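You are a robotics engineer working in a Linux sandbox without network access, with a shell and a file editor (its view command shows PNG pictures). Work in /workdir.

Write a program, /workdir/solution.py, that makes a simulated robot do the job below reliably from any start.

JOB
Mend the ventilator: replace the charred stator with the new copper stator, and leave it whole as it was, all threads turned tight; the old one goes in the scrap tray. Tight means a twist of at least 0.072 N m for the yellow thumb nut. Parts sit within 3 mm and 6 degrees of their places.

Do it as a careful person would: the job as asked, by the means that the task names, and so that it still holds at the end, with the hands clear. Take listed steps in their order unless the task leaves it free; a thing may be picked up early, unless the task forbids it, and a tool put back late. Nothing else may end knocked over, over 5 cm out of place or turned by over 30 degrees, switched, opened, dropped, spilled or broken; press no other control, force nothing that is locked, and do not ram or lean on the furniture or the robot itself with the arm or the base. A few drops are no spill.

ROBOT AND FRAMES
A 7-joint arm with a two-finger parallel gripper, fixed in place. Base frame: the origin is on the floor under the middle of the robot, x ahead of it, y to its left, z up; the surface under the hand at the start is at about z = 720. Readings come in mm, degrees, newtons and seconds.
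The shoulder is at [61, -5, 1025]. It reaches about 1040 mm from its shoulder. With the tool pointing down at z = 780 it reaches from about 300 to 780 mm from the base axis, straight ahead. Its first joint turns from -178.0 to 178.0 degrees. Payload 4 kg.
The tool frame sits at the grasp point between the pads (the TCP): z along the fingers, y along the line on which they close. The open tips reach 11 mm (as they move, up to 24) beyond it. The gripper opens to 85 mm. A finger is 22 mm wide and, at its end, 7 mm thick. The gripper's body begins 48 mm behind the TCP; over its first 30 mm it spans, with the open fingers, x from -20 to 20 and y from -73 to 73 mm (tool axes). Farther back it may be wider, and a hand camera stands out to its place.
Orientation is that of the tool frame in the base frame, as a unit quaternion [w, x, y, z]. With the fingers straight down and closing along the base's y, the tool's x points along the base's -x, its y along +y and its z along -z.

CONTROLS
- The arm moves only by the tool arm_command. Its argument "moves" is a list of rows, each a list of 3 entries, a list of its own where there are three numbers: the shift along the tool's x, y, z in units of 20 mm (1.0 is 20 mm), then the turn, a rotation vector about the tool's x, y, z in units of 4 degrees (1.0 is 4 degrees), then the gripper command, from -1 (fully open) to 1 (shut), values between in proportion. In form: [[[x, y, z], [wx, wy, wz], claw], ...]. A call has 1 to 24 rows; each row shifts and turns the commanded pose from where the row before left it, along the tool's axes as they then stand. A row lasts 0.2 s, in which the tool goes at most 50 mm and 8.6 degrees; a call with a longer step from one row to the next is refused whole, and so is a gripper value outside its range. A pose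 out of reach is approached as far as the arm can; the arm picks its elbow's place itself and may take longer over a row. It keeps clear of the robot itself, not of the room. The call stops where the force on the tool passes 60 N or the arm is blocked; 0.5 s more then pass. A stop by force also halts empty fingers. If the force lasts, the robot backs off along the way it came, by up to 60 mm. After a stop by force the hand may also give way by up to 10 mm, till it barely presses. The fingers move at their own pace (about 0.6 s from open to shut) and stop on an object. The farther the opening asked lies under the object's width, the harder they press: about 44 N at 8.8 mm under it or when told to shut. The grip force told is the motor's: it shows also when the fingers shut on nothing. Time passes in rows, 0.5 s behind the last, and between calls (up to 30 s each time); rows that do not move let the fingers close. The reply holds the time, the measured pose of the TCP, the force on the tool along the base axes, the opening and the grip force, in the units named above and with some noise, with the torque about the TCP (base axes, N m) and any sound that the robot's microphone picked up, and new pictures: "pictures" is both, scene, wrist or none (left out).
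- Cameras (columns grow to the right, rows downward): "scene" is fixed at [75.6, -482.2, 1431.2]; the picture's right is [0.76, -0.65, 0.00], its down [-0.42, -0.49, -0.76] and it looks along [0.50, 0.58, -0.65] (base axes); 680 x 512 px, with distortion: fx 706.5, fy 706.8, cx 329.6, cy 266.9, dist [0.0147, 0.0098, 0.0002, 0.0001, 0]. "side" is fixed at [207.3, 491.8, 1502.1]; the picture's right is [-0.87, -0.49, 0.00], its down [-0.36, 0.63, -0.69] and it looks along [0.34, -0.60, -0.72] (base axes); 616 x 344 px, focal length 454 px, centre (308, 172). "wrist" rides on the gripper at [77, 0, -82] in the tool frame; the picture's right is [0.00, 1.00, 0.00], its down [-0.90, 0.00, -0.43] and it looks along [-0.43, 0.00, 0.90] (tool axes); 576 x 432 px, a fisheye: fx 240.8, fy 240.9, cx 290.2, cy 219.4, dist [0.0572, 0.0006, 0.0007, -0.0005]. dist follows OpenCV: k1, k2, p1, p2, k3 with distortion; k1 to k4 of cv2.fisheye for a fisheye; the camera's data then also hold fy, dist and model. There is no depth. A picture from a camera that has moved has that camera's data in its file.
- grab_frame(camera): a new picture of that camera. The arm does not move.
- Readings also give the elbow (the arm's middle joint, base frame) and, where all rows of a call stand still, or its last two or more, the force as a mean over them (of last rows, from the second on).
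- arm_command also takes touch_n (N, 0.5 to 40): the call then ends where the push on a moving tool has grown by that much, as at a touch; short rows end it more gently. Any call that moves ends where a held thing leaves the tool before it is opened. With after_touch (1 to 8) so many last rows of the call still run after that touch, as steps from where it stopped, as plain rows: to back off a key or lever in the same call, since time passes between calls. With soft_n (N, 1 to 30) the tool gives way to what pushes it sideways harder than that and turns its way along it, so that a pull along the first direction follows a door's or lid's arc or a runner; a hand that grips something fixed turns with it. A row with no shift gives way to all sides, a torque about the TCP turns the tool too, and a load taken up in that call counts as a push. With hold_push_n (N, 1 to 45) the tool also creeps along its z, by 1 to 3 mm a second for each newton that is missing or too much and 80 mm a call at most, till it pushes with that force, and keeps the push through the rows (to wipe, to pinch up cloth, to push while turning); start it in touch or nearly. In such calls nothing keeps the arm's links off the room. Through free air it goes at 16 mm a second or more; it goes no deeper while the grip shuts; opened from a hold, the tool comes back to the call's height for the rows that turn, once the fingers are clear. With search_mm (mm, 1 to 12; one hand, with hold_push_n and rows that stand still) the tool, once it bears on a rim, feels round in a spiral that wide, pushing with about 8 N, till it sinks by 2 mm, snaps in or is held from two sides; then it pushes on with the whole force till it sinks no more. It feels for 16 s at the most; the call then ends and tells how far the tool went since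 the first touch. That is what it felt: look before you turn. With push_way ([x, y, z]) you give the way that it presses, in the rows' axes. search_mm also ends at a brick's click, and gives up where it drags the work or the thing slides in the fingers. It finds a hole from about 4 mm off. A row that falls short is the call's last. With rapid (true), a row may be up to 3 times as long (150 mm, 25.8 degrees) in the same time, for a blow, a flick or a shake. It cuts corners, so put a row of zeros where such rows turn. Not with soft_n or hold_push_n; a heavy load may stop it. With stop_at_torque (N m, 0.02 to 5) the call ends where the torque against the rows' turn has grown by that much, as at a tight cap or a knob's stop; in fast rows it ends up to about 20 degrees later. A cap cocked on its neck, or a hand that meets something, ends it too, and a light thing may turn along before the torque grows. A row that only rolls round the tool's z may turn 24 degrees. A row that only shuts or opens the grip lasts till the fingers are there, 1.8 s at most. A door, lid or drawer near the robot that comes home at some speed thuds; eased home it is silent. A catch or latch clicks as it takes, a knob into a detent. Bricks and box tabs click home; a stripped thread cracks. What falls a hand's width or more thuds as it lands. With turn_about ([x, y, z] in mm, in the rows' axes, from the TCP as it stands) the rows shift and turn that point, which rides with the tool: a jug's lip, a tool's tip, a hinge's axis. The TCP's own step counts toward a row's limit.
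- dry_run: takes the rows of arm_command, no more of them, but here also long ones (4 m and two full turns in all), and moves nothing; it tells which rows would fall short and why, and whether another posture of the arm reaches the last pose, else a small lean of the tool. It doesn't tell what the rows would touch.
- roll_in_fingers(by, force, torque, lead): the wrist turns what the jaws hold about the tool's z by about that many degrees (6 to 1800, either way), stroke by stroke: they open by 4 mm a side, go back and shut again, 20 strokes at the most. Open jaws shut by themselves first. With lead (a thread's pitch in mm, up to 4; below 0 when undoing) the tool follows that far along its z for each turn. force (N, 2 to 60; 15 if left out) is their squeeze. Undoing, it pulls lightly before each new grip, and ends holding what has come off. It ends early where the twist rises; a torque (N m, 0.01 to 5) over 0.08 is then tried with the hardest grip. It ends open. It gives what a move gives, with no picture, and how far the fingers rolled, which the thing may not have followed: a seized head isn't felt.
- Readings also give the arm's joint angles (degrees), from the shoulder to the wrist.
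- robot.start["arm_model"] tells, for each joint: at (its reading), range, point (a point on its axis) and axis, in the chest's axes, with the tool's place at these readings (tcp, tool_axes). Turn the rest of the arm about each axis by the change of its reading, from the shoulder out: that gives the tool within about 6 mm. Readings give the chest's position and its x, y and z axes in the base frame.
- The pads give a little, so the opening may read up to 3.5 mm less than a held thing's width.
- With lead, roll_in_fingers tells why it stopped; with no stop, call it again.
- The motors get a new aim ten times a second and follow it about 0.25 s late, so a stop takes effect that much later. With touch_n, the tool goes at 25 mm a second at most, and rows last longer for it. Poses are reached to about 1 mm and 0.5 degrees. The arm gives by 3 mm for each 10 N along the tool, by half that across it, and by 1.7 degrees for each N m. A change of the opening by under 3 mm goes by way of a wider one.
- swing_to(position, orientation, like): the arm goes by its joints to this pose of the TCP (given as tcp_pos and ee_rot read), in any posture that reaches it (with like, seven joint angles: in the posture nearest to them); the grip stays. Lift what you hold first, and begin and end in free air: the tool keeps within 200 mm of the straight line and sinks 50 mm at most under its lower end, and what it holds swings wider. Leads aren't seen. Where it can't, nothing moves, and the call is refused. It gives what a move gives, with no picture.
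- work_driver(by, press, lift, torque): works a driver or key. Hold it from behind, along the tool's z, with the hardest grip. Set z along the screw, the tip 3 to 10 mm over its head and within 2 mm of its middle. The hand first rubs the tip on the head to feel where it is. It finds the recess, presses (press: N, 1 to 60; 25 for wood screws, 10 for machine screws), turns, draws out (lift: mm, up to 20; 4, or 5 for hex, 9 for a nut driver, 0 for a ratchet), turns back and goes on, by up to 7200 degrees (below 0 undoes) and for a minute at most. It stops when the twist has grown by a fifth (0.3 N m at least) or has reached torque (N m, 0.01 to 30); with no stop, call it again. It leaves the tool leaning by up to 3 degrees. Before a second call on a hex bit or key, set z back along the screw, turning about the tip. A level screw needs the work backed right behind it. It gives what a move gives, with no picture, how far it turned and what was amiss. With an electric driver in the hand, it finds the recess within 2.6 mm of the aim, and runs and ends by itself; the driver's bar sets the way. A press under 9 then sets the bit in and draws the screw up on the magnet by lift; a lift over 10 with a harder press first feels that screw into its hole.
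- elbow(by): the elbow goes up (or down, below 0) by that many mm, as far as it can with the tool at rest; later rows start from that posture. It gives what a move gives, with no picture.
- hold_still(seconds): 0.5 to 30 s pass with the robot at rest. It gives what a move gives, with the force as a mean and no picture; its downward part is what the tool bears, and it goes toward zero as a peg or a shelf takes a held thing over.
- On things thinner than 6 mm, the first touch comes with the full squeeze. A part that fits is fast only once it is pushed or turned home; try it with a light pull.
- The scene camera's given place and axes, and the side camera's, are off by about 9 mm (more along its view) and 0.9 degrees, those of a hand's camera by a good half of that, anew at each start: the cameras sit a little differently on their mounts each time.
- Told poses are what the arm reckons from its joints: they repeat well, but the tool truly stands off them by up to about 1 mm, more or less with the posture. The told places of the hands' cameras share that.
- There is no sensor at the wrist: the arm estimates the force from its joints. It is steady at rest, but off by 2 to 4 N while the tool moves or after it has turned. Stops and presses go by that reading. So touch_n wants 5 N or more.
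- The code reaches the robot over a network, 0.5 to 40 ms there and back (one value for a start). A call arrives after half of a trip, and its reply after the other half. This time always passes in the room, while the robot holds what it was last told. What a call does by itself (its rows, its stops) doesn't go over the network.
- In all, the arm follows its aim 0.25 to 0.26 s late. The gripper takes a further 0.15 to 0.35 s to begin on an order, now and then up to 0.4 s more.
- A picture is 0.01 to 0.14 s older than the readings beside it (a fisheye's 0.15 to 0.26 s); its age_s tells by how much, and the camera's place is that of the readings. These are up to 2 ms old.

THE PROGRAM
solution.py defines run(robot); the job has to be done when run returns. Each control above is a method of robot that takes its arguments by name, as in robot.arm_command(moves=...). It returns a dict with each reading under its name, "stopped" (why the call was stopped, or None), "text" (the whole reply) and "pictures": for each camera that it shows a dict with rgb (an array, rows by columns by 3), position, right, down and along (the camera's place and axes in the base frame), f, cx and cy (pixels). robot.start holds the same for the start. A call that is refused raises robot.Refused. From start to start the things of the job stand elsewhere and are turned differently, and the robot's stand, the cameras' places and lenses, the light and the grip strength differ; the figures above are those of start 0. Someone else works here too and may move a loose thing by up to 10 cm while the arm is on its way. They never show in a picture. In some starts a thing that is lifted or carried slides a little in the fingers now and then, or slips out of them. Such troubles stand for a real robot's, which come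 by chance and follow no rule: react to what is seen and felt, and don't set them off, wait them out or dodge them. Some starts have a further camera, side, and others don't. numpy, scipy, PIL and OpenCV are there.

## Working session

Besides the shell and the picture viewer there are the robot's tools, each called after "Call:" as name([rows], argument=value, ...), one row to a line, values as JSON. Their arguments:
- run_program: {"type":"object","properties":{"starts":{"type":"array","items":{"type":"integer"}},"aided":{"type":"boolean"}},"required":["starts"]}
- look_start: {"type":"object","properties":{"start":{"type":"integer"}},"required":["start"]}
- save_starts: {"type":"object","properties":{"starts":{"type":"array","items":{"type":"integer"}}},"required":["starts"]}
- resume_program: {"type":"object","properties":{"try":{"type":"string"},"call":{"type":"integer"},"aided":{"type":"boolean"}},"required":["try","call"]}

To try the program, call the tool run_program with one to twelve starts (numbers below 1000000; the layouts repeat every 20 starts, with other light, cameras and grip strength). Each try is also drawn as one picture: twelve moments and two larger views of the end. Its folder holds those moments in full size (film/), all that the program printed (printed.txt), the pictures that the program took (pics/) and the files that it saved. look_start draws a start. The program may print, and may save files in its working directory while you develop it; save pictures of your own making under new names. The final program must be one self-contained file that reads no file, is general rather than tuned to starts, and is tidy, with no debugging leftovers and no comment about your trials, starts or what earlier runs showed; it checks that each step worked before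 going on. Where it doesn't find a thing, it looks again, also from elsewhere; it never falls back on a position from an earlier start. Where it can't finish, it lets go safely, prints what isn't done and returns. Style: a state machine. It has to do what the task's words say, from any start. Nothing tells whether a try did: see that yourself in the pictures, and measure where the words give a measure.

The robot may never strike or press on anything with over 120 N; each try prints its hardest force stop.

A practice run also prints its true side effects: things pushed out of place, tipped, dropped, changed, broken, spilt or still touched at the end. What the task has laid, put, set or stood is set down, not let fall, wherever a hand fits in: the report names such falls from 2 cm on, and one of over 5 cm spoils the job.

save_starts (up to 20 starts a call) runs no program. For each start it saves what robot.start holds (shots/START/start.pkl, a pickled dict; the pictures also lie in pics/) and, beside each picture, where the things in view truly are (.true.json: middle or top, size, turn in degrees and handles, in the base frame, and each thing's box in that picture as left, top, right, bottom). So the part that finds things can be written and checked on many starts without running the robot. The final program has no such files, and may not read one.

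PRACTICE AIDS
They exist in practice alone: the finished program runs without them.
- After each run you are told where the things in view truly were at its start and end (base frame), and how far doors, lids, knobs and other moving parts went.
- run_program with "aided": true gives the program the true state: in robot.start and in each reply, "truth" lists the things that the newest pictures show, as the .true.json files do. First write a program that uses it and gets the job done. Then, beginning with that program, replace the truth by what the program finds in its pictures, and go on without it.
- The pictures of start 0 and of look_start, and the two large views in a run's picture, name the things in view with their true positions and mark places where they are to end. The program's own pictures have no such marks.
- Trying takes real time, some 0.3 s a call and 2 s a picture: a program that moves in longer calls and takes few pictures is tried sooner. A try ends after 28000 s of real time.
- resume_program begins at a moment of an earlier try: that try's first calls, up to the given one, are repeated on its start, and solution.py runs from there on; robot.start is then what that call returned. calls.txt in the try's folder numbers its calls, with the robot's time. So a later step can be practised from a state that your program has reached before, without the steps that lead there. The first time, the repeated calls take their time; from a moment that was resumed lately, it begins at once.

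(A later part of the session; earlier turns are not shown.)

View /workdir/v/a.png

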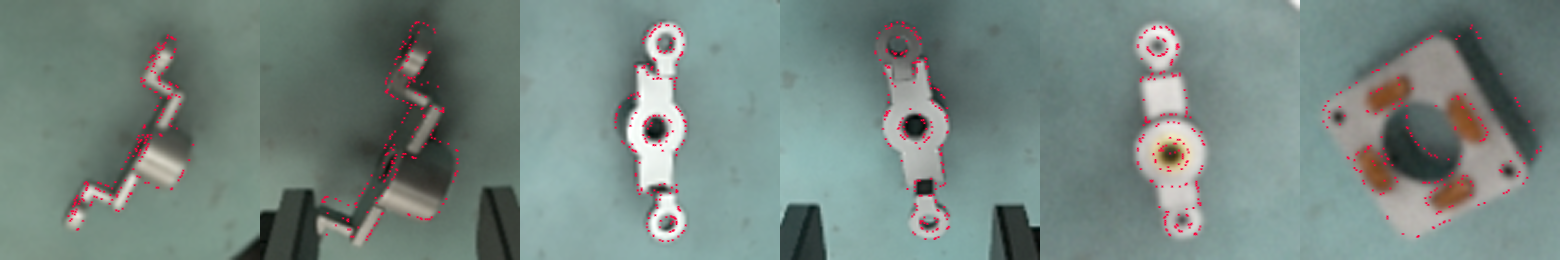

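```bash
cd /workdir && ls && cat src/head.py src/arm.py
```

```text
dat.py
e1.py
e10.py
e11.py
e12.py
e13.py
e14.py
e15.py
e16.py
e17.py
e2.py
e3.py
e4.py
e5.py
e6.py
e7.py
e8.py
e9.py
hdr.py
index.pkl
lib0.py
m0.npy
mounts.pkl
nutlib.py
ov.py
pics
runs
shots
show.py
solution.py
src
start0
t_bias.py
t_cal.py
t_col.py
t_false.py
t_hand.py
t_idx.py
t_imp.py
t_map.py
t_nuts.py
t_ov.py
t_see.py
t_tune.py
t_yaw.py
t_zoom.py
v
vis0.py
"""Mends the ventilator: takes it apart, swaps the charred stator for the copper one and builds it up again.

Everything is located with the hand camera, by fitting each part's shape to the pictures. A state machine
takes the parts through STEPS one by one and looks at the outcome of each. Units are mm, degrees and newtons.
"""
import copy
import functools
import itertools
from dataclasses import dataclass, replace

import cv2
import numpy as np
from scipy.optimize import least_squares, minimize
from scipy.spatial.transform import Rotation

# ---------------------------------------------------------------- the arm

X, Y, Z = np.eye(3)
STILL = [0.0, 0.0, 0.0]


class Setback(Exception):
    """A step did not work out; the state machine decides what comes next."""


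def turned(axis, degrees):
    return Rotation.from_rotvec(axis * degrees, degrees=True).as_matrix()


def spin(degrees):
    return turned(Z, degrees)


def attitude(yaw, pitch=0.0):
    """Tool axes: fingers down, pitched about the closing line so that the camera rises, then turned by yaw."""
    return spin(yaw) @ turned(Y, 180 + pitch)


def wrap(angle, period=360.0):
    return (angle + period / 2) % period - period / 2


def heading(vector):
    return np.degrees(np.arctan2(vector[1], vector[0]))


def apart(one, other):
    """The distance between two points as seen from above."""
    return np.linalg.norm(np.asarray(one)[..., :2] - other[:2], axis=-1)


def tip_reach(width):
    """How far the finger tips stand beyond the TCP at an opening."""
    return np.sqrt(57.5 ** 2 - (width / 2 - 5.5) ** 2) - 33.0


def claw_for(width):
    return float(np.clip(1 - width / 42.5, -1, 1))


@dataclass
class Hand:
    """A pose and opening of the hand. The yaw is not wrapped, so that the wrist never winds up."""
    pos: np.ndarray
    yaw: float
    pitch: float = 0.0
    width: float = 0.0

    @property
    def axes(self):
        return attitude(self.yaw, self.pitch)

    def at_height(self, z):
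        return replace(self, pos=np.r_[self.pos[:2], z])

    def raised(self, rise):
        return replace(self, pos=self.pos + rise * Z)

    def towards(self, other, share):
        return Hand(*(a + share * (b - a) for a, b in zip(vars(self).values(), vars(other).values())))


class Arm:
    """Turns absolute poses into the robot's relative rows."""

    def __init__(self, robot):
        self.robot, self.reply = robot, robot.start
        model = robot.start["arm_model"]
        shoulder, elbow, wrist = np.array(model["point"])[[1, 3, 5]]
        self.span = np.linalg.norm(elbow - shoulder) + np.linalg.norm(wrist - elbow) - 6
        self.pivot = robot.start["chest position"] + shoulder * [1, 0, 1] - np.linalg.norm(model["tcp"] - wrist) * Z
        self.aim = Hand(self.pos, 180.0, width=self.width)
        self.gripped = 0.0  # the width of what it carries
        self.resync()

    @property
    def pos(self):
        return np.array(self.reply["tcp_pos"], float)

    @property
    def axes(self):
        return Rotation.from_quat(np.roll(self.reply["ee_rot"], -1)).as_matrix()

    @property
    def width(self):
        return self.reply["grip_width"]

    @property
    def squeeze(self):
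        return self.reply["grasp_force"]

    @property
    def carries(self):
        return 0 < self.gripped < 2 * self.width

    def ceiling(self, place):
        """The greatest height that the TCP reaches over a place with the fingers down."""
        return self.pivot[2] + np.sqrt(max(self.span ** 2 - apart(place, self.pivot) ** 2, 0))

    def bearing(self, place):
        return heading(place - self.pivot)

    def resync(self):
        """After a stop the commanded pose is the measured one."""
        self.aim_axes = self.axes
        yaw = self.aim.yaw + wrap(heading(self.aim_axes[:, 1]) - 90 - self.aim.yaw)
        along = spin(-yaw) @ self.aim_axes[:, 2]
        self.aim = Hand(self.pos, yaw, np.degrees(np.arctan2(-along[0], -along[2])), self.aim.width)

    def send(self, rows, **options):
        """Runs rows; returns True if a touch or the push controller ended them."""
        for first in range(0, len(rows), 24):
            try:
                self.reply = self.robot.arm_command(moves=rows[first:first + 24], **options)
            except self.robot.Refused as refusal:
                self.resync()
                raise Setback(f"the arm refused: {refusal}")
            why = self.reply["stopped"] or ("out of reach" if "out of reach" in self.reply["text"] else "")
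            ended = bool(why) or "hold_push_n" in options
            if ended:
                self.resync()
            if "left the tool" in why or (self.gripped and not self.carries):
                raise Setback("it slipped out of the fingers")
            if why and not {"touch_n", "hold_push_n"} & set(options):
                raise Setback("the arm was stopped: " + why[:80])
            if ended:
                return True
        return False

    def still_rows(self, count):
        return [[STILL, STILL, claw_for(self.aim.width)]] * count

    def move(self, goal, step=40.0, rest=0, **options):
        """Goes to a pose in a straight line. The fingers stay as they are."""
        start, axes, rows = self.aim, self.aim_axes, []
        turn = np.hypot(goal.yaw - start.yaw, goal.pitch - start.pitch)
        count = int(max(1, np.ceil(np.linalg.norm(goal.pos - start.pos) / step), np.ceil(turn / 7.5)))
        for row in range(count):
            ahead = start.towards(goal, (row + 1) / count).axes
            shift = axes.T @ (goal.pos - start.pos) / count
            roll = Rotation.from_matrix(axes.T @ ahead).as_rotvec(degrees=True)
            rows.append([(shift / 20).tolist(), (roll / 4).tolist(), claw_for(start.width)])
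            axes = ahead
        self.aim, self.aim_axes = replace(goal, width=start.width), axes
        return self.send(rows + self.still_rows(rest), **options)

    def to_height(self, z, **options):
        return self.move(self.aim.at_height(z), **options)

    def touch_down(self, z, force=6.0, step=3.0):
        """Sinks towards z; returns True if something was met on the way."""
        return self.to_height(z, step=step, touch_n=force)

    def grip(self, width):
        self.aim = replace(self.aim, width=width)
        self.send(self.still_rows(2))

    def feel_around(self):
        """Bears down lightly and spirals until the held part sinks in."""
        self.send(self.still_rows(2), hold_push_n=8, search_mm=4, push_way=(self.aim_axes.T @ -Z).tolist())

    def swing(self, pos):
        """Takes up the working posture, elbow up, at a place in free air."""
        try:
            self.reply = self.robot.swing_to(position=list(map(float, pos)), orientation=[0, 0.7071, -0.7071, 0],
                                             like=[float(self.bearing(pos)), 20, 0, 85, 0, 75, -90])
        except self.robot.Refused as refusal:
            raise Setback(f"the arm refused: {refusal}")
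        self.aim = replace(self.aim, yaw=90.0)
        self.resync()

    @staticmethod
    def turn_rows(angle, width):
        count = int(np.ceil(abs(angle) / 23.9))
        return [[STILL, [0.0, 0.0, -angle / count / 4], claw_for(width)]] * count

    def turn_about(self, lever, angle):
        """Turns about the upright axis that lies lever mm along the tool's x."""
        pivot = self.aim.pos + lever * self.aim_axes[:, 0]
        self.aim_axes = spin(angle) @ self.aim_axes
        self.aim = replace(self.aim, pos=pivot - lever * self.aim_axes[:, 0], yaw=self.aim.yaw + angle)
        self.send(self.turn_rows(angle, self.aim.width), turn_about=[lever, 0, 0], rapid=True)

    def strokes(self, lever, angle, count, shut):
        """Grips, turns about that axis, lets go and turns back, count times."""
        stroke = ([[STILL, STILL, claw_for(shut)]] + self.turn_rows(angle, shut)
                  + self.still_rows(1) + self.turn_rows(-angle, self.aim.width))
        per_call = 24 // len(stroke)
        for done in range(0, count, per_call):
            self.send(stroke * min(per_call, count - done), turn_about=[lever, 0, 0], rapid=True)
```

```bash
cd /workdir && cat src/camera.py src/shapes.py
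```

```text
# ---------------------------------------------------------------- pictures

# Each paint's red and blue cast against the table's, how far these may stray, and its range of brightness (logs).
PAINTS = {
    "white": (0.25, -0.03, 0.10, -1.3, 1.0),
    "steel": (0.22, -0.01, 0.09, -1.1, 0.5),
    "soot": (0.31, -0.04, 0.10, -2.0, -0.7),
    "shadow": (0.15, 0.00, 0.50, -3.0, -1.0),
    "brass": (0.38, -0.35, 0.18, -1.5, 0.5),
    "brown": (0.51, -0.17, 0.15, -1.6, 0.0),
    "copper": (0.62, -0.30, 0.22, -1.3, 0.3),
    "wood": (0.48, -0.37, 0.12, -1.0, 0.4),
    "yellow": (0.42, -0.78, 0.30, -1.6, 0.5),
    "red": (1.10, -0.07, 0.40, -1.3, 0.3),
    "blue": (-0.34, 0.29, 0.26, -1.0, 0.7),
}


def sample(image, pixels):
    """Bilinear look-up at an array of (column, row) pairs; zero outside the picture."""
    flat = np.float32(pixels).reshape(-1, 2)
    padded = np.pad(flat, ((0, 1000 - len(flat) % 1000), (0, 0))).reshape(-1, 1000, 2)
    found = cv2.remap(image, padded, None, cv2.INTER_LINEAR).reshape(-1, *image.shape[2:])
    return found[:len(flat)].reshape(pixels.shape[:-1] + image.shape[2:])


def smooth(image, sigma):
    return cv2.GaussianBlur(np.float32(image), (0, 0), sigma)


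def ground_grid(centre, half, step, z):
    span = np.arange(-half, half + step / 2, step)
    x, y = np.meshgrid(centre[0] + span, centre[1] + span, indexing="ij")
    return np.stack([x, y, np.full_like(x, z)], -1)


class View:
    """A picture of the hand camera: its geometry, and its colours measured against those of the table."""

    def __init__(self, picture, hand, mount):
        self.hand = hand  # TCP, tool axes and opening
        self.told_pos = np.array(picture["position"], float)
        self.told_axes = Rotation.from_matrix(
            np.array([picture["right"], picture["down"], picture["along"]], float).T).as_matrix()
        self.focal = np.array([picture["f"], picture["fy"]])
        self.centre = np.array([picture["cx"], picture["cy"]])
        self.lens = np.r_[np.array(picture["dist"])[::-1], 1.0]
        self.remount(mount)

        light = np.log(np.float32(picture["rgb"]) + 12)
        colour = np.dstack([light.mean(2), light[..., 0] - light[..., 1], light[..., 2] - light[..., 1]])
        soft = smooth(colour, 1.5)
        teal = (soft[..., 0] > 3.9) & (soft[..., 1] < -0.08) & (soft[..., 1] > -0.7) & (np.abs(soft[..., 2]) < 0.25)
        self.colour = colour - (np.median(soft[teal], axis=0) if teal.any() else np.float32([4.9, -0.3, 0.0]))
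        self.soft = smooth(self.colour, 1.0)
        self.table = (np.hypot(self.soft[..., 1], 1.4 * self.soft[..., 2]) < 0.13) & (self.soft[..., 0] > -1.0)
        levels = np.exp(self.colour @ np.float32([[1, 1, 1], [2, -1, -1], [-1, -1, 2]] / np.array([[1], [3], [3]])))
        self.contrast = np.dstack([levels.mean(2), 1.6 * (levels[..., 0] - levels[..., 1]),
                                   1.4 * (levels[..., 2] - levels[..., 1])])
        self.blind = np.zeros(self.table.shape, np.uint8)
        self.edge_maps, self.paint_maps = {}, {}

    def remount(self, mount):
        """Applies the camera's shift (mm) and turn (degrees) on its mount."""
        self.pos = self.told_pos + self.told_axes @ mount[:3]
        self.axes = self.told_axes @ Rotation.from_rotvec(mount[3:], degrees=True).as_matrix()

    def pixels(self, points):
        local = (np.asarray(points, float) - self.pos) @ self.axes
        radius = np.maximum(np.hypot(local[..., 0], local[..., 1]), 1e-9)
        angle = np.arctan2(radius, local[..., 2])
        scale = angle * np.polyval(self.lens, angle * angle) / radius
        return local[..., :2] * scale[..., None] * self.focal + self.centre

    def rays(self, pixels):
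        plane = (np.asarray(pixels, float) - self.centre) / self.focal
        angle = radius = np.maximum(np.hypot(plane[..., 0], plane[..., 1]), 1e-9)
        for _ in range(6):
            angle = radius / np.polyval(self.lens, angle * angle)
        sideways = plane * (np.sin(angle) / radius)[..., None]
        return np.concatenate([sideways, np.cos(angle)[..., None]], -1) @ self.axes.T

    def on_level(self, pixels, z):
        rays = self.rays(pixels)
        return self.pos + rays * ((z - self.pos[2]) / rays[..., 2])[..., None]

    def without(self, clouds):
        """The same view, blind where these clouds of points stand."""
        view = copy.copy(self)
        view.blind = self.blind.copy()
        for points in clouds:
            outline = cv2.convexHull(np.int32(np.clip(self.pixels(points), -2000, 2000).round()))
            cv2.fillConvexPoly(view.blind, outline, 255)
            cv2.polylines(view.blind, [outline], True, 255, 3)
        return view

    def shows(self, points):
        """True for the points that lie in the picture, not in a blind area and not behind the gripper."""
        pixels = self.pixels(points)
        seen = (np.linalg.norm(pixels - self.centre, axis=-1) < 265) & (pixels[..., 1] > 2) & (pixels[..., 1] < 380)
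        seen &= sample(self.blind, pixels) < 128
        tcp, axes, width = self.hand
        eye, tips, half = (self.pos - tcp) @ axes, tip_reach(width), width / 2
        towards = (points - self.pos) @ axes + 1e-9
        for side, (depth, inner, outer, end) in itertools.product(
                (1, -1), ((12, -1.5, 9, tips + 1), (13, 4, 26, tips - 8), (20, -half, 40, -30))):
            low = (np.array([-depth, side * (half + inner), -120]) - eye) / towards
            high = (np.array([depth, side * (half + outer), end]) - eye) / towards
            seen &= np.minimum(low, high).max(-1) > np.minimum(np.maximum(low, high).min(-1), 1)
        return seen

    def paint(self, name):
        """How much each pixel looks like a paint, from 0 to 1."""
        if name not in self.paint_maps:
            red, blue, stray, dark, bright = PAINTS[name]
            off = ((self.soft[..., 1] - red) ** 2 + (self.soft[..., 2] - blue) ** 2) / stray ** 2
            beyond = np.maximum(between(self.soft[..., 0], dark, bright), 0) / 0.2
            self.paint_maps[name] = np.float32(1 / (1 + off * off + beyond * beyond))
        return self.paint_maps[name]

    def edges(self, sigma):
        """The colour gradients' structure tensor (xx, xy, yy) at one scale."""
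        if sigma not in self.edge_maps:
            rows, columns = np.gradient(smooth(self.contrast, sigma), axis=(0, 1))
            tensor = np.dstack([(columns * columns).sum(2), (columns * rows).sum(2), (rows * rows).sum(2)])
            self.edge_maps[sigma] = np.float32(tensor * (1 + sigma * sigma))
        return self.edge_maps[sigma]


def match_speckles(first, second, grid, patch, reach):
    """Pairs of table points at which two flattened pictures show the same speckles."""
    pairs, spacing = [], grid[1, 0, 0] - grid[0, 0, 0]
    places = range(patch + reach, len(grid) - patch - reach, patch)
    for i, j in itertools.product(places, places):
        window = np.s_[i - patch:i + patch + 1, j - patch:j + patch + 1]
        if min(first[1][window].mean(), second[1][window].mean()) < 0.8:
            continue
        around = np.s_[i - patch - reach:i + patch + reach + 1, j - patch - reach:j + patch + reach + 1]
        fit = cv2.matchTemplate(second[0][around], first[0][window], cv2.TM_CCOEFF_NORMED)
        _, best, _, (b, a) = cv2.minMaxLoc(fit)
        if best > 0.5 and 0 < a < 2 * reach and 0 < b < 2 * reach:
            before, after = fit[[a - 1, a], [b, b - 1]], fit[[a + 1, a], [b, b + 1]]
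            shift = np.array([a, b]) - reach + 0.5 * (before - after) / (before + after - 2 * best - 1e-9)
            pairs.append((grid[i, j], grid[i, j] + np.r_[shift * spacing, 0]))
    return np.array(pairs)


def calibrate(views, centre, table):
    """Finds how the hand camera sits on its mount, by making all views agree on the table's speckles."""
    mount = np.zeros(6)
    for spacing, reach, patch in ((1.2, 24, 22), (0.7, 7, 26), (0.7, 4, 26)):
        grid, flat = ground_grid(centre, 260, spacing, table), []
        for view in views:
            view.remount(mount)
            pixels = view.pixels(grid)
            clean = sample(np.float32(cv2.erode(np.uint8(view.table), np.ones((5, 5)))), pixels) > 0.99
            clean = np.float32(clean & (np.linalg.norm(pixels - view.centre, axis=-1) < 230))
            shade = sample(np.ascontiguousarray(view.colour[..., 0]), pixels)
            wide = smooth(shade * clean, 5 / spacing) / (smooth(clean, 5 / spacing) + 1e-6)
            flat.append(((smooth(shade, 1 / spacing) - wide) * clean, clean))
        links = []
        for i, j in itertools.combinations(range(len(views)), 2):
            pairs = match_speckles(flat[i], flat[j], grid, patch, reach)
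            if len(pairs):
                links.append((views[i], views[i].pixels(pairs[:, 0]), views[j], views[j].pixels(pairs[:, 1])))
        if len(links) < 3:
            raise Setback("the table shows too little to calibrate the hand camera")

        def misfit(trial):
            for view in views:
                view.remount(trial)
            return np.concatenate([(one.on_level(here, table) - other.on_level(there, table))[:, :2].ravel()
                                   for one, here, other, there in links])

        mount = least_squares(misfit, mount, loss="soft_l1", f_scale=0.4).x
    errors = np.abs(misfit(mount))
    if len(errors) < 100 or np.median(errors) > 1.0:
        raise Setback("the hand camera's views do not agree")
    return mount


# ---------------------------------------------------------------- shapes
# A shape maps points to (signed distance, paint) pairs. Its origin is the middle of its underside.


def between(value, low, high):
    return np.maximum(low - value, value - high)


def both(*distances):
    return np.maximum.reduce(distances)


def under_cone(r, z, outer, inner):
    """Distance to the cone through two (radius, height) points."""
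    run, rise = outer[0] - inner[0], inner[1] - outer[1]
    return (rise * (r - outer[0]) + run * (z - outer[1])) / np.hypot(run, rise)


def cap_shape(x, y, z):
    r = np.hypot(x, y)
    return [(both(r - 11.5, 0.5 - z, under_cone(r, z, (11.5, 13.5), (8, 19)), under_cone(r, z, (8, 19), (0, 21)),
                  np.minimum(3.2 - r, 7 - z)), "white")]


def impeller_shape(x, y, z):
    """One blade points along the x axis."""
    r, angle = np.hypot(x, y), np.radians(wrap(np.degrees(np.arctan2(y, x)), 120))
    out, across = r * np.cos(angle), r * np.sin(angle)
    outline = np.abs(across) - 28.5 + np.maximum(0.63 * (44 - out), 0.4 * (out - 44))
    blade = both(between(out, 10, 71.5), 0.85 * outline, 0.9 * (np.abs(z - 8 - 0.23 * across) - 1))
    return [(both(between(r, 3.3, 14.8), between(z, 0, 22)), "blue"), (blade, "blue")]


def collar_shape(x, y, z):
    return [(both(between(np.hypot(x, y), 4.5, 11.4), between(z, 0.9, 8)), "brown")]


def nut_shape(x, y, z):
    r = np.hypot(x, y)
    return [(both(r - 6.7, 1.3 - z, under_cone(r, z, (6.7, 13), (0, 15)), np.minimum(2.8 - r, 9 - z)), "yellow")]


def bridge_shape(x, y, z):
    """The arms lie along the x axis."""
    r, x, y = np.hypot(x, y), np.abs(x), np.abs(y)
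    return [(both(between(r, 5.7, 11), between(z, 10.5, 26)), "steel"),
            (both(between(r, 3.9, 5.7), between(z, 10.5, 26)), "brass"),
            (both(between(x, 8, 23.5), y - 7, between(z, 10.3, 14.3)), "steel"),
            (both(between(x, 20.5, 23.5), y - 3.5, between(z, 0, 14.3)), "steel"),
            (both(between(x, 22.5, 27), y - 3.5, between(z, 0, 4)), "steel"),
            (both(between(np.hypot(x - STUD_RADIUS, y), 3.3, 6.7), between(z, 0, 4)), "steel")]


def rotor_shape(x, y, z):
    r = np.hypot(x, y)
    return [(both(r - radius, between(z, low, high)), "steel")
            for radius, low, high in ((13.9, 12.5, 44), (4, 0, 78), (3, 0, 104))]


def stator_shape(x, y, z, core="steel", coil="copper"):
    """The holes for the studs lie on the x axis, which is a diagonal of the square."""
    u, v, r = np.abs(x + y) * 0.7071, np.abs(x - y) * 0.7071, np.hypot(x, y)
    far, near = np.maximum(u, v), np.minimum(u, v)
    hole, layers = np.hypot(np.abs(x) - STUD_RADIUS, y) - 3.2, between(z, 7.7, 30.3)
    return [(both(far - 29, (u + v) * 0.7071 - 37.8, 15 - r, -hole, layers), core), (both(hole, layers), "shadow"),
            (both(between(far, 17, 23.3), near - 8, between(z, 1.5, 36.5)), coil)]


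def charred_shape(x, y, z):
    return stator_shape(x, y, z, "soot", "soot")


def rest_shape(x, y, z):
    return [(both(between(np.hypot(x, y), 4.7, 24), between(z, 0, 22)), "wood")]


def tray_shape(x, y, z):
    out = np.hypot(np.maximum(np.abs(x) - 48, 0), np.maximum(np.abs(y) - 48, 0)) - 12.7 + 0.1 * (27 - z)
    return [(both(out, between(z, 0, 27), np.minimum(-1.5 - out, z - 4)), "red")]


def frame_shape(x, y, z):
    """The fan's base, posts and studs, roughly."""
    r = np.hypot(x, y)
    return [(both(r - radius, between(z, 0, height)), "steel")
            for radius, height in ((88, 8), (72, PLATE_HEIGHT), (37, 80))]


@dataclass(frozen=True)
class Kind:
    """What a thing looks like, and how it is handled. Heights are those of its underside."""
    shape: object
    radius: float
    height: float
    period: int  # the turn after which it looks the same; 0 if it is round
    paint: str  # the colour by which it is spotted from afar
    seat: float = 0.0  # above the table when it is fitted
    entry: float = 0.0  # above the table when it is just off its shaft or studs
    grip: float = 0.0  # under the TCP when it is held
    width: float = 0.0  # between the pads
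    holds: tuple = tuple(range(0, 360, 15))  # the hand's yaws that suit it, against its own
    sides: tuple = ()  # the turns about its axis with which it can lie on its side
    flank: float = 0.0  # how far along its axis it is taken when it lies so
    flips: bool = False  # whether it can lie upside down, and looks different then


STUD_RADIUS, PLATE_HEIGHT, REST_SEAT, TRAY_FLOOR = 32.4, 26.0, 13.0, 4.0
NUT = Kind(nut_shape, 7, 15, 0, "yellow", 72, 80, 31, 13.3, sides=(0,), flank=12)
STATOR = Kind(stator_shape, 40, 38, 180, "copper", 38, 73, 32, 58, (45, 135, 225, 315), (45, 135), 19)
KINDS = {
    "cap": Kind(cap_shape, 12, 21, 0, "white", 126, 132, 27, 22.5, sides=(0,), flank=12, flips=True),
    "impeller": Kind(impeller_shape, 74, 22, 120, "blue", 104, 132, 38, 29, flips=True),
    "collar": Kind(collar_shape, 12, 8, 0, "brown", 94, 132, 25.5, 23.5),
    "nut 1": NUT,
    "nut 2": NUT,
    "bridge": Kind(bridge_shape, 40, 26, 180, "steel", 68, 121, 40.5, 21, (22.5, 157.5, 202.5, 337.5), (0,), 26, True),
    "rotor": Kind(rotor_shape, 14, 105, 0, "steel", 27, 80, 103, 6, sides=(0,), flank=92),
    "old stator": replace(STATOR, shape=charred_shape, paint="soot"),
    "new stator": STATOR,
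    "rest": Kind(rest_shape, 24, 22, 0, "wood"),
    "tray": Kind(tray_shape, 82, 28, 90, "red"),
    "frame": Kind(frame_shape, 88, 80, 0, "steel"),
}


def distance_to(kind, points):
    return np.minimum.reduce([distance for distance, _ in kind.shape(*points.T)])


def normals(kind, points):
    slope = np.stack([distance_to(kind, points + d) - distance_to(kind, points - d) for d in 0.06 * np.eye(3)], -1)
    return slope / (np.linalg.norm(slope, axis=1, keepdims=True) + 1e-9)


@functools.cache
def cloud(kind):
    """Points all over a shape's surface."""
    step = np.clip(kind.radius / 12, 1.5, 4)
    span = np.arange(-kind.radius - 2, kind.radius + 2, step)
    grid = np.stack(np.meshgrid(span, span, np.arange(-1, kind.height + 2, step)), -1).reshape(-1, 3)
    near = grid[np.abs(distance_to(kind, grid)) < step / 2]
    return near - distance_to(kind, near)[:, None] * normals(kind, near)
```

```bash
cd /workdir && cat src/fit.py src/terrain.py
```

```text
# ---------------------------------------------------------------- fitting shapes to pictures


@dataclass
class Pose:
    axes: np.ndarray
    origin: np.ndarray
    score: float = 0.0

    @property
    def yaw(self):
        return heading(self.axes[:, 0])

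    @property
    def tilt(self):
        return np.degrees(np.arccos(np.clip(self.axes[2, 2], -1, 1)))

    def points(self, local):
        return self.origin + np.asarray(local, float) @ self.axes.T

    def spun(self, degrees, about):
        """Turned about the upright through one of its own points."""
        axes = spin(degrees) @ self.axes
        return Pose(axes, self.points(about) - axes @ about)


def trace(kind, eye, rays, nearest, farthest):
    """Marches rays to a shape; gives depth, normal and paint ("" for a miss) for each."""
    flat = rays.reshape(-1, 3)
    depth, hit, live = np.full(len(flat), nearest), np.zeros(len(flat), bool), np.arange(len(flat))
    for _ in range(70):
        gap = distance_to(kind, eye + flat[live] * depth[live, None])
        depth[live] += gap
        hit[live[gap < 0.04]] = True
        live = live[(gap >= 0.04) & (depth[live] < farthest)]
    spots = eye + flat[hit] * depth[hit, None]
    distances, names = zip(*kind.shape(*spots.T))
    normal, paint = np.zeros_like(flat), np.full(len(flat), "", "U8")
    normal[hit] = normals(kind, spots)
    paint[hit] = np.array(names)[np.argmin(distances, axis=0)]
    depth[~hit] = 1e3
    return depth.reshape(rays.shape[:2]), normal.reshape(rays.shape), paint.reshape(rays.shape[:2])


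class Sketch:
    """The edges and painted faces that a shape shows to a view, kept as points on the shape."""

    def __init__(self, view, kind, pose, detail=140):
        self.view = view
        hull = pose.points([spin(angle) @ [1.05 * kind.radius, 0, z]
                            for angle in range(0, 360, 30) for z in (0, kind.height)])
        corners, ranges = view.pixels(hull), np.linalg.norm(hull - view.pos, axis=1)
        low, high = np.clip(corners.min(0) - 3, -40, 620), np.clip(corners.max(0) + 3, -40, 620)
        step = max(0.3, np.sqrt(np.prod(np.maximum(high - low, 1))) / detail)
        pixels = np.stack(np.meshgrid(*(np.arange(a, max(b, a + 4 * step), step) for a, b in zip(low, high))), -1)
        eye, rays = (view.pos - pose.origin) @ pose.axes, view.rays(pixels) @ pose.axes
        nearest = max(5.0, ranges.min() - kind.radius - kind.height / 2)
        depth, normal, paint = trace(kind, eye, rays, nearest, ranges.max() + 2)
        solid, spots = paint != "", eye + rays * depth[..., None]

        layers = np.dstack([1.5 * solid, normal, depth * solid / 25] + [paint == name for name in set(paint[solid])])
        down, right = np.gradient(smooth(layers, 1.2), axis=(0, 1))
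        across = np.arctan2(2 * (down * right).sum(2), (right * right - down * down).sum(2))
        points, angles = [], []
        for one, other in ((np.s_[1:], np.s_[:-1]), (np.s_[:, 1:], np.s_[:, :-1])):
            gap = spots[one] - spots[other]
            ledge = np.minimum(np.abs((gap * normal[one]).sum(2)), np.abs((gap * normal[other]).sum(2))) > 1.5
            crease = (normal[one] * normal[other]).sum(2) < 0.85
            edge = (paint[one] != paint[other]) | (solid[one] & (crease | ledge))
            points.append(eye + (rays[one] + rays[other])[edge] / 2 * np.minimum(depth[one], depth[other])[edge, None])
            angles.append(across[one][edge])
        points, angles = np.concatenate(points), np.concatenate(angles)
        shown = view.shows(pose.points(points))
        keep = self.pick(shown, 4 * detail)
        self.edge_points, self.edge_angles = points[keep], angles[keep]
        self.cover = shown.sum() / max(len(shown), 20)

        keep = self.pick(view.shows(pose.points(spots[solid])), 2 * detail)
        points, names = spots[solid][keep], paint[solid][keep]
        lit = np.clip(normal[solid][keep] @ pose.axes[2], 0.15, 1)
        self.faces = [(name, points[names == name], lit[names == name] / np.sqrt((names == name).sum()))
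                      for name in set(names)]

    @staticmethod
    def pick(wanted, count):
        return np.random.default_rng(0).permutation(np.flatnonzero(wanted))[:count]

    def score(self, axes, origins, sigma):
        """How well edges and paints agree with the picture, from 0 to 1, at one origin or an array of them."""
        origins = np.asarray(origins)[..., None, :]
        if self.cover < 0.1 or not self.faces:
            return np.zeros(origins.shape[:-2])
        pixels = self.view.pixels(origins + self.edge_points @ axes.T)
        xx, xy, yy = np.moveaxis(sample(self.view.edges(sigma), pixels), -1, 0)
        aligned = (xx - yy) * np.cos(self.edge_angles) + 2 * xy * np.sin(self.edge_angles)
        strength = np.sqrt(xx + yy + 1e-8)
        edges = (aligned / (strength * (strength + 0.12))).mean(-1)
        paints = sum(sample(self.view.paint(name), self.view.pixels(origins + points @ axes.T)) @ weights
                     for name, points, weights in self.faces) / sum(weights.sum() for *_, weights in self.faces)
        return edges * (0.4 + 0.6 * paints) + 0.15 * paints


def joint_score(sketches, axes, origins, sigma):
    covers = [sketch.cover for sketch in sketches]
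    return sum(s.cover * s.score(axes, origins, sigma) for s in sketches) / max(sum(covers), 0.5)


def scan(views, kind, poses, shifts, reach):
    """Slides each pose over a grid spanned by the shifts; gives the best place for each, best first."""
    span = np.arange(-reach, reach + 0.1, 2.0)
    offsets = np.array(list(itertools.product(span, repeat=len(shifts)))) @ np.array(shifts)
    found = []
    for pose in poses:
        scores = joint_score([Sketch(view, kind, pose, 45) for view in views], pose.axes, pose.origin + offsets, 2.0)
        found.append(Pose(pose.axes, pose.origin + offsets[scores.argmax()], scores.max()))
    return sorted(found, key=lambda pose: -pose.score)


def refine(views, kind, pose, shifts, turns=(), sigmas=(1.6, 0.9)):
    """Polishes a pose by shifts along, and turns about, the given directions."""
    count, middle = len(shifts) + len(turns), kind.height / 2 * Z
    degrees_per_mm = np.degrees(1 / max(kind.radius, kind.height / 2))

    def moved(steps):
        turn = sum((step * degrees_per_mm * axis for step, axis in zip(steps[len(shifts):], turns)), np.zeros(3))
        axes = Rotation.from_rotvec(turn, degrees=True).as_matrix() @ pose.axes
        return axes, pose.points(middle) - axes @ middle + steps[:len(shifts)] @ np.reshape(shifts, (-1, 3))

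    for sigma in sigmas:
        sketches = [Sketch(view, kind, pose) for view in views]
        simplex = np.vstack([np.zeros(count), 0.6 * sigma * np.eye(count)])
        best = minimize(lambda steps: -joint_score(sketches, *moved(steps), sigma), simplex[0], method="Nelder-Mead",
                        options={"initial_simplex": simplex, "xatol": 0.04, "fatol": 2e-4, "maxfev": 80 * count})
        pose = Pose(*moved(best.x), -float(best.fun))
    return pose


def resting(kind, axes, place):
    """The pose in which a thing with these axes lies on a surface, its bulk over the place."""
    points = cloud(kind) @ axes.T
    return Pose(axes, place - np.r_[points[:, :2].mean(0), points[:, 2].min() if axes[2, 2] < 0.9 else 0])


def ways_to_lie(kind, toppled):
    """The axes with which a thing can rest on a flat surface."""
    ways = [spin(yaw) for yaw in range(0, kind.period or 1, 15)]
    if toppled:
        ways += [way @ turned(X, 180) for way in ways if kind.flips]
        ways += [spin(yaw) @ turned(X, 90) @ spin(side) for yaw in range(0, 360, 15) for side in kind.sides]
    return ways


def best_fit(views, kind, poses, shifts, reach):
    """The best match to be had by shifting one of the poses and turning it about the upright."""
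    guesses = scan(views[:1], kind, poses, shifts, reach)[:3]
    fits = [refine(views, kind, guess, shifts, [Z] if kind.period or 5 < guess.tilt < 175 else [])
            for guess in guesses if guess.score >= min(0.6 * guesses[0].score, guesses[0].score)]
    return max(fits, key=lambda pose: pose.score)


def spot(views, kind, ground, ways):
    """Looks for a thing over a grid of ground points (NaN where it cannot be); gives its likeliest pose."""
    valid = np.isfinite(ground[..., 2])
    spots = np.nan_to_num(ground) + min(kind.height * 0.7, 22) * Z
    shown = [view.shows(spots) & valid for view in views]
    seen = sum(sample(view.paint(kind.paint), view.pixels(spots)) * where for view, where in zip(views, shown))
    size = 0.6 * kind.radius / (ground[1, 0, 0] - ground[0, 0, 0])
    density = smooth(seen / np.maximum(sum(shown), 1), max(size, 1))
    peaks = np.argwhere(valid & (density == cv2.dilate(density, np.ones((7, 7)))) & (density > 0.02))
    best = Pose(np.eye(3), spots[0, 0])
    for peak in sorted(map(tuple, peaks), key=lambda peak: -density[peak])[:5]:
        near = sorted((view for view, where in zip(views, shown) if where[peak]),
                      key=lambda view: np.linalg.norm(view.pos - ground[peak]))[:3]
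        if near and best.score < 0.45:
            pose = best_fit(near, kind, [resting(kind, axes, ground[peak]) for axes in ways], [X, Y], 14)
            best = max(best, pose, key=lambda pose: pose.score)
    return best


# ---------------------------------------------------------------- what stands on the table


def widen(image, cells):
    return cv2.dilate(np.float32(image), cv2.getStructuringElement(cv2.MORPH_ELLIPSE, (2 * cells + 1,) * 2))


@functools.cache
def hand_cloud(width):
    """Points all over the hand, its camera and the wrist, in tool axes."""
    half, tips = width / 2, tip_reach(width)
    boxes = [((-11, half, -25), (11, half + 8, tips)), ((-13, half + 4, -50), (13, min(half + 26, 73), tips - 24)),
             ((-20, 0, -80), (20, 73, -38)), ((40, 0, -120), (103, 26, -57))]
    points = [point for box in boxes
              for point in itertools.product(*(np.linspace(a, b, int((b - a) / 12) + 2) for a, b in zip(*box)))]
    points += [(radius * np.cos(angle), radius * np.sin(angle), z) for angle in np.linspace(0, np.pi, 12)
               for radius, z in [(30, -78)] + [(47, z) for z in range(-78, -360, -15)]]
    return np.concatenate([points, np.array(points) * [1, -1, 1]])


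class Terrain:
    """A map of the table: where the pictures last showed it bare, and how high things stand on it."""
    CELL = 5.0

    def __init__(self, centre):
        self.level = centre[2]
        self.grid = ground_grid(centre, 500, self.CELL, self.level)
        self.misses = np.full(self.grid.shape[:2], 2)  # pictures in a row that did not show the cell bare
        self.ever_bare = np.zeros(self.misses.shape, bool)

    def cells(self, points):
        index = np.rint((points[..., :2] - self.grid[0, 0, :2]) / self.CELL).astype(int).clip(0, len(self.grid) - 1)
        return index[..., 0], index[..., 1]

    def update(self, view):
        shown = view.shows(self.grid) & (apart(self.grid, view.pos) < 1.5 * (view.pos[2] - self.level))
        bare = sample(np.float32(view.table), view.pixels(self.grid)) > 0.5
        self.misses[shown] = np.where(bare, 0, self.misses + 1)[shown]
        self.ever_bare |= shown & bare

    def top(self):
        """The cells within the table's outline."""
        solid = cv2.morphologyEx(np.uint8(self.ever_bare), cv2.MORPH_OPEN, np.ones((5, 5)))
        outlines = cv2.findContours(solid, cv2.RETR_EXTERNAL, cv2.CHAIN_APPROX_SIMPLE)[0]
        if not outlines:
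            raise Setback("the table is not in sight")
        corners = cv2.boxPoints(cv2.minAreaRect(max(outlines, key=cv2.contourArea)))
        return cv2.fillConvexPoly(np.zeros_like(solid), np.int32(corners.round()), 1) > 0

    def relief(self, clouds):
        relief = np.zeros(self.misses.shape, np.float32)
        for points in clouds:
            np.maximum.at(relief, self.cells(points), points[:, 2] - self.level)
        return relief

    def strangers(self, clouds):
        """The heights of what the clouds do not explain. Anything large is taken for a leaning, tall sheet."""
        blocked = (self.misses >= 2) & (widen(self.relief(clouds), 3) == 0)
        blocked = cv2.morphologyEx(np.uint8(blocked), cv2.MORPH_OPEN, np.ones((2, 2)))
        core = (cv2.blur(np.float32(blocked), (31, 31)) > 0.8) & self.top()
        filled = cv2.morphologyEx(blocked, cv2.MORPH_CLOSE, np.ones((9, 9)))
        large = cv2.dilate(np.uint8(core), np.ones((27, 27))) * filled > 0
        rows = np.arange(len(large))[:, None]
        depth = (rows - np.maximum.accumulate(np.where(large, 0, rows), axis=0)) * self.CELL
        return np.where(large, np.minimum(30 + 2.8 * depth, 280), 40.0 * blocked) * self.top()

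    def floor(self, heights, hand, body):
        """The lowest height of the TCP at which a body that moves with the hand clears everything."""
        points = body @ hand.axes.T
        return self.level + (heights[self.cells(hand.pos + points)] - points[:, 2]).max()
```

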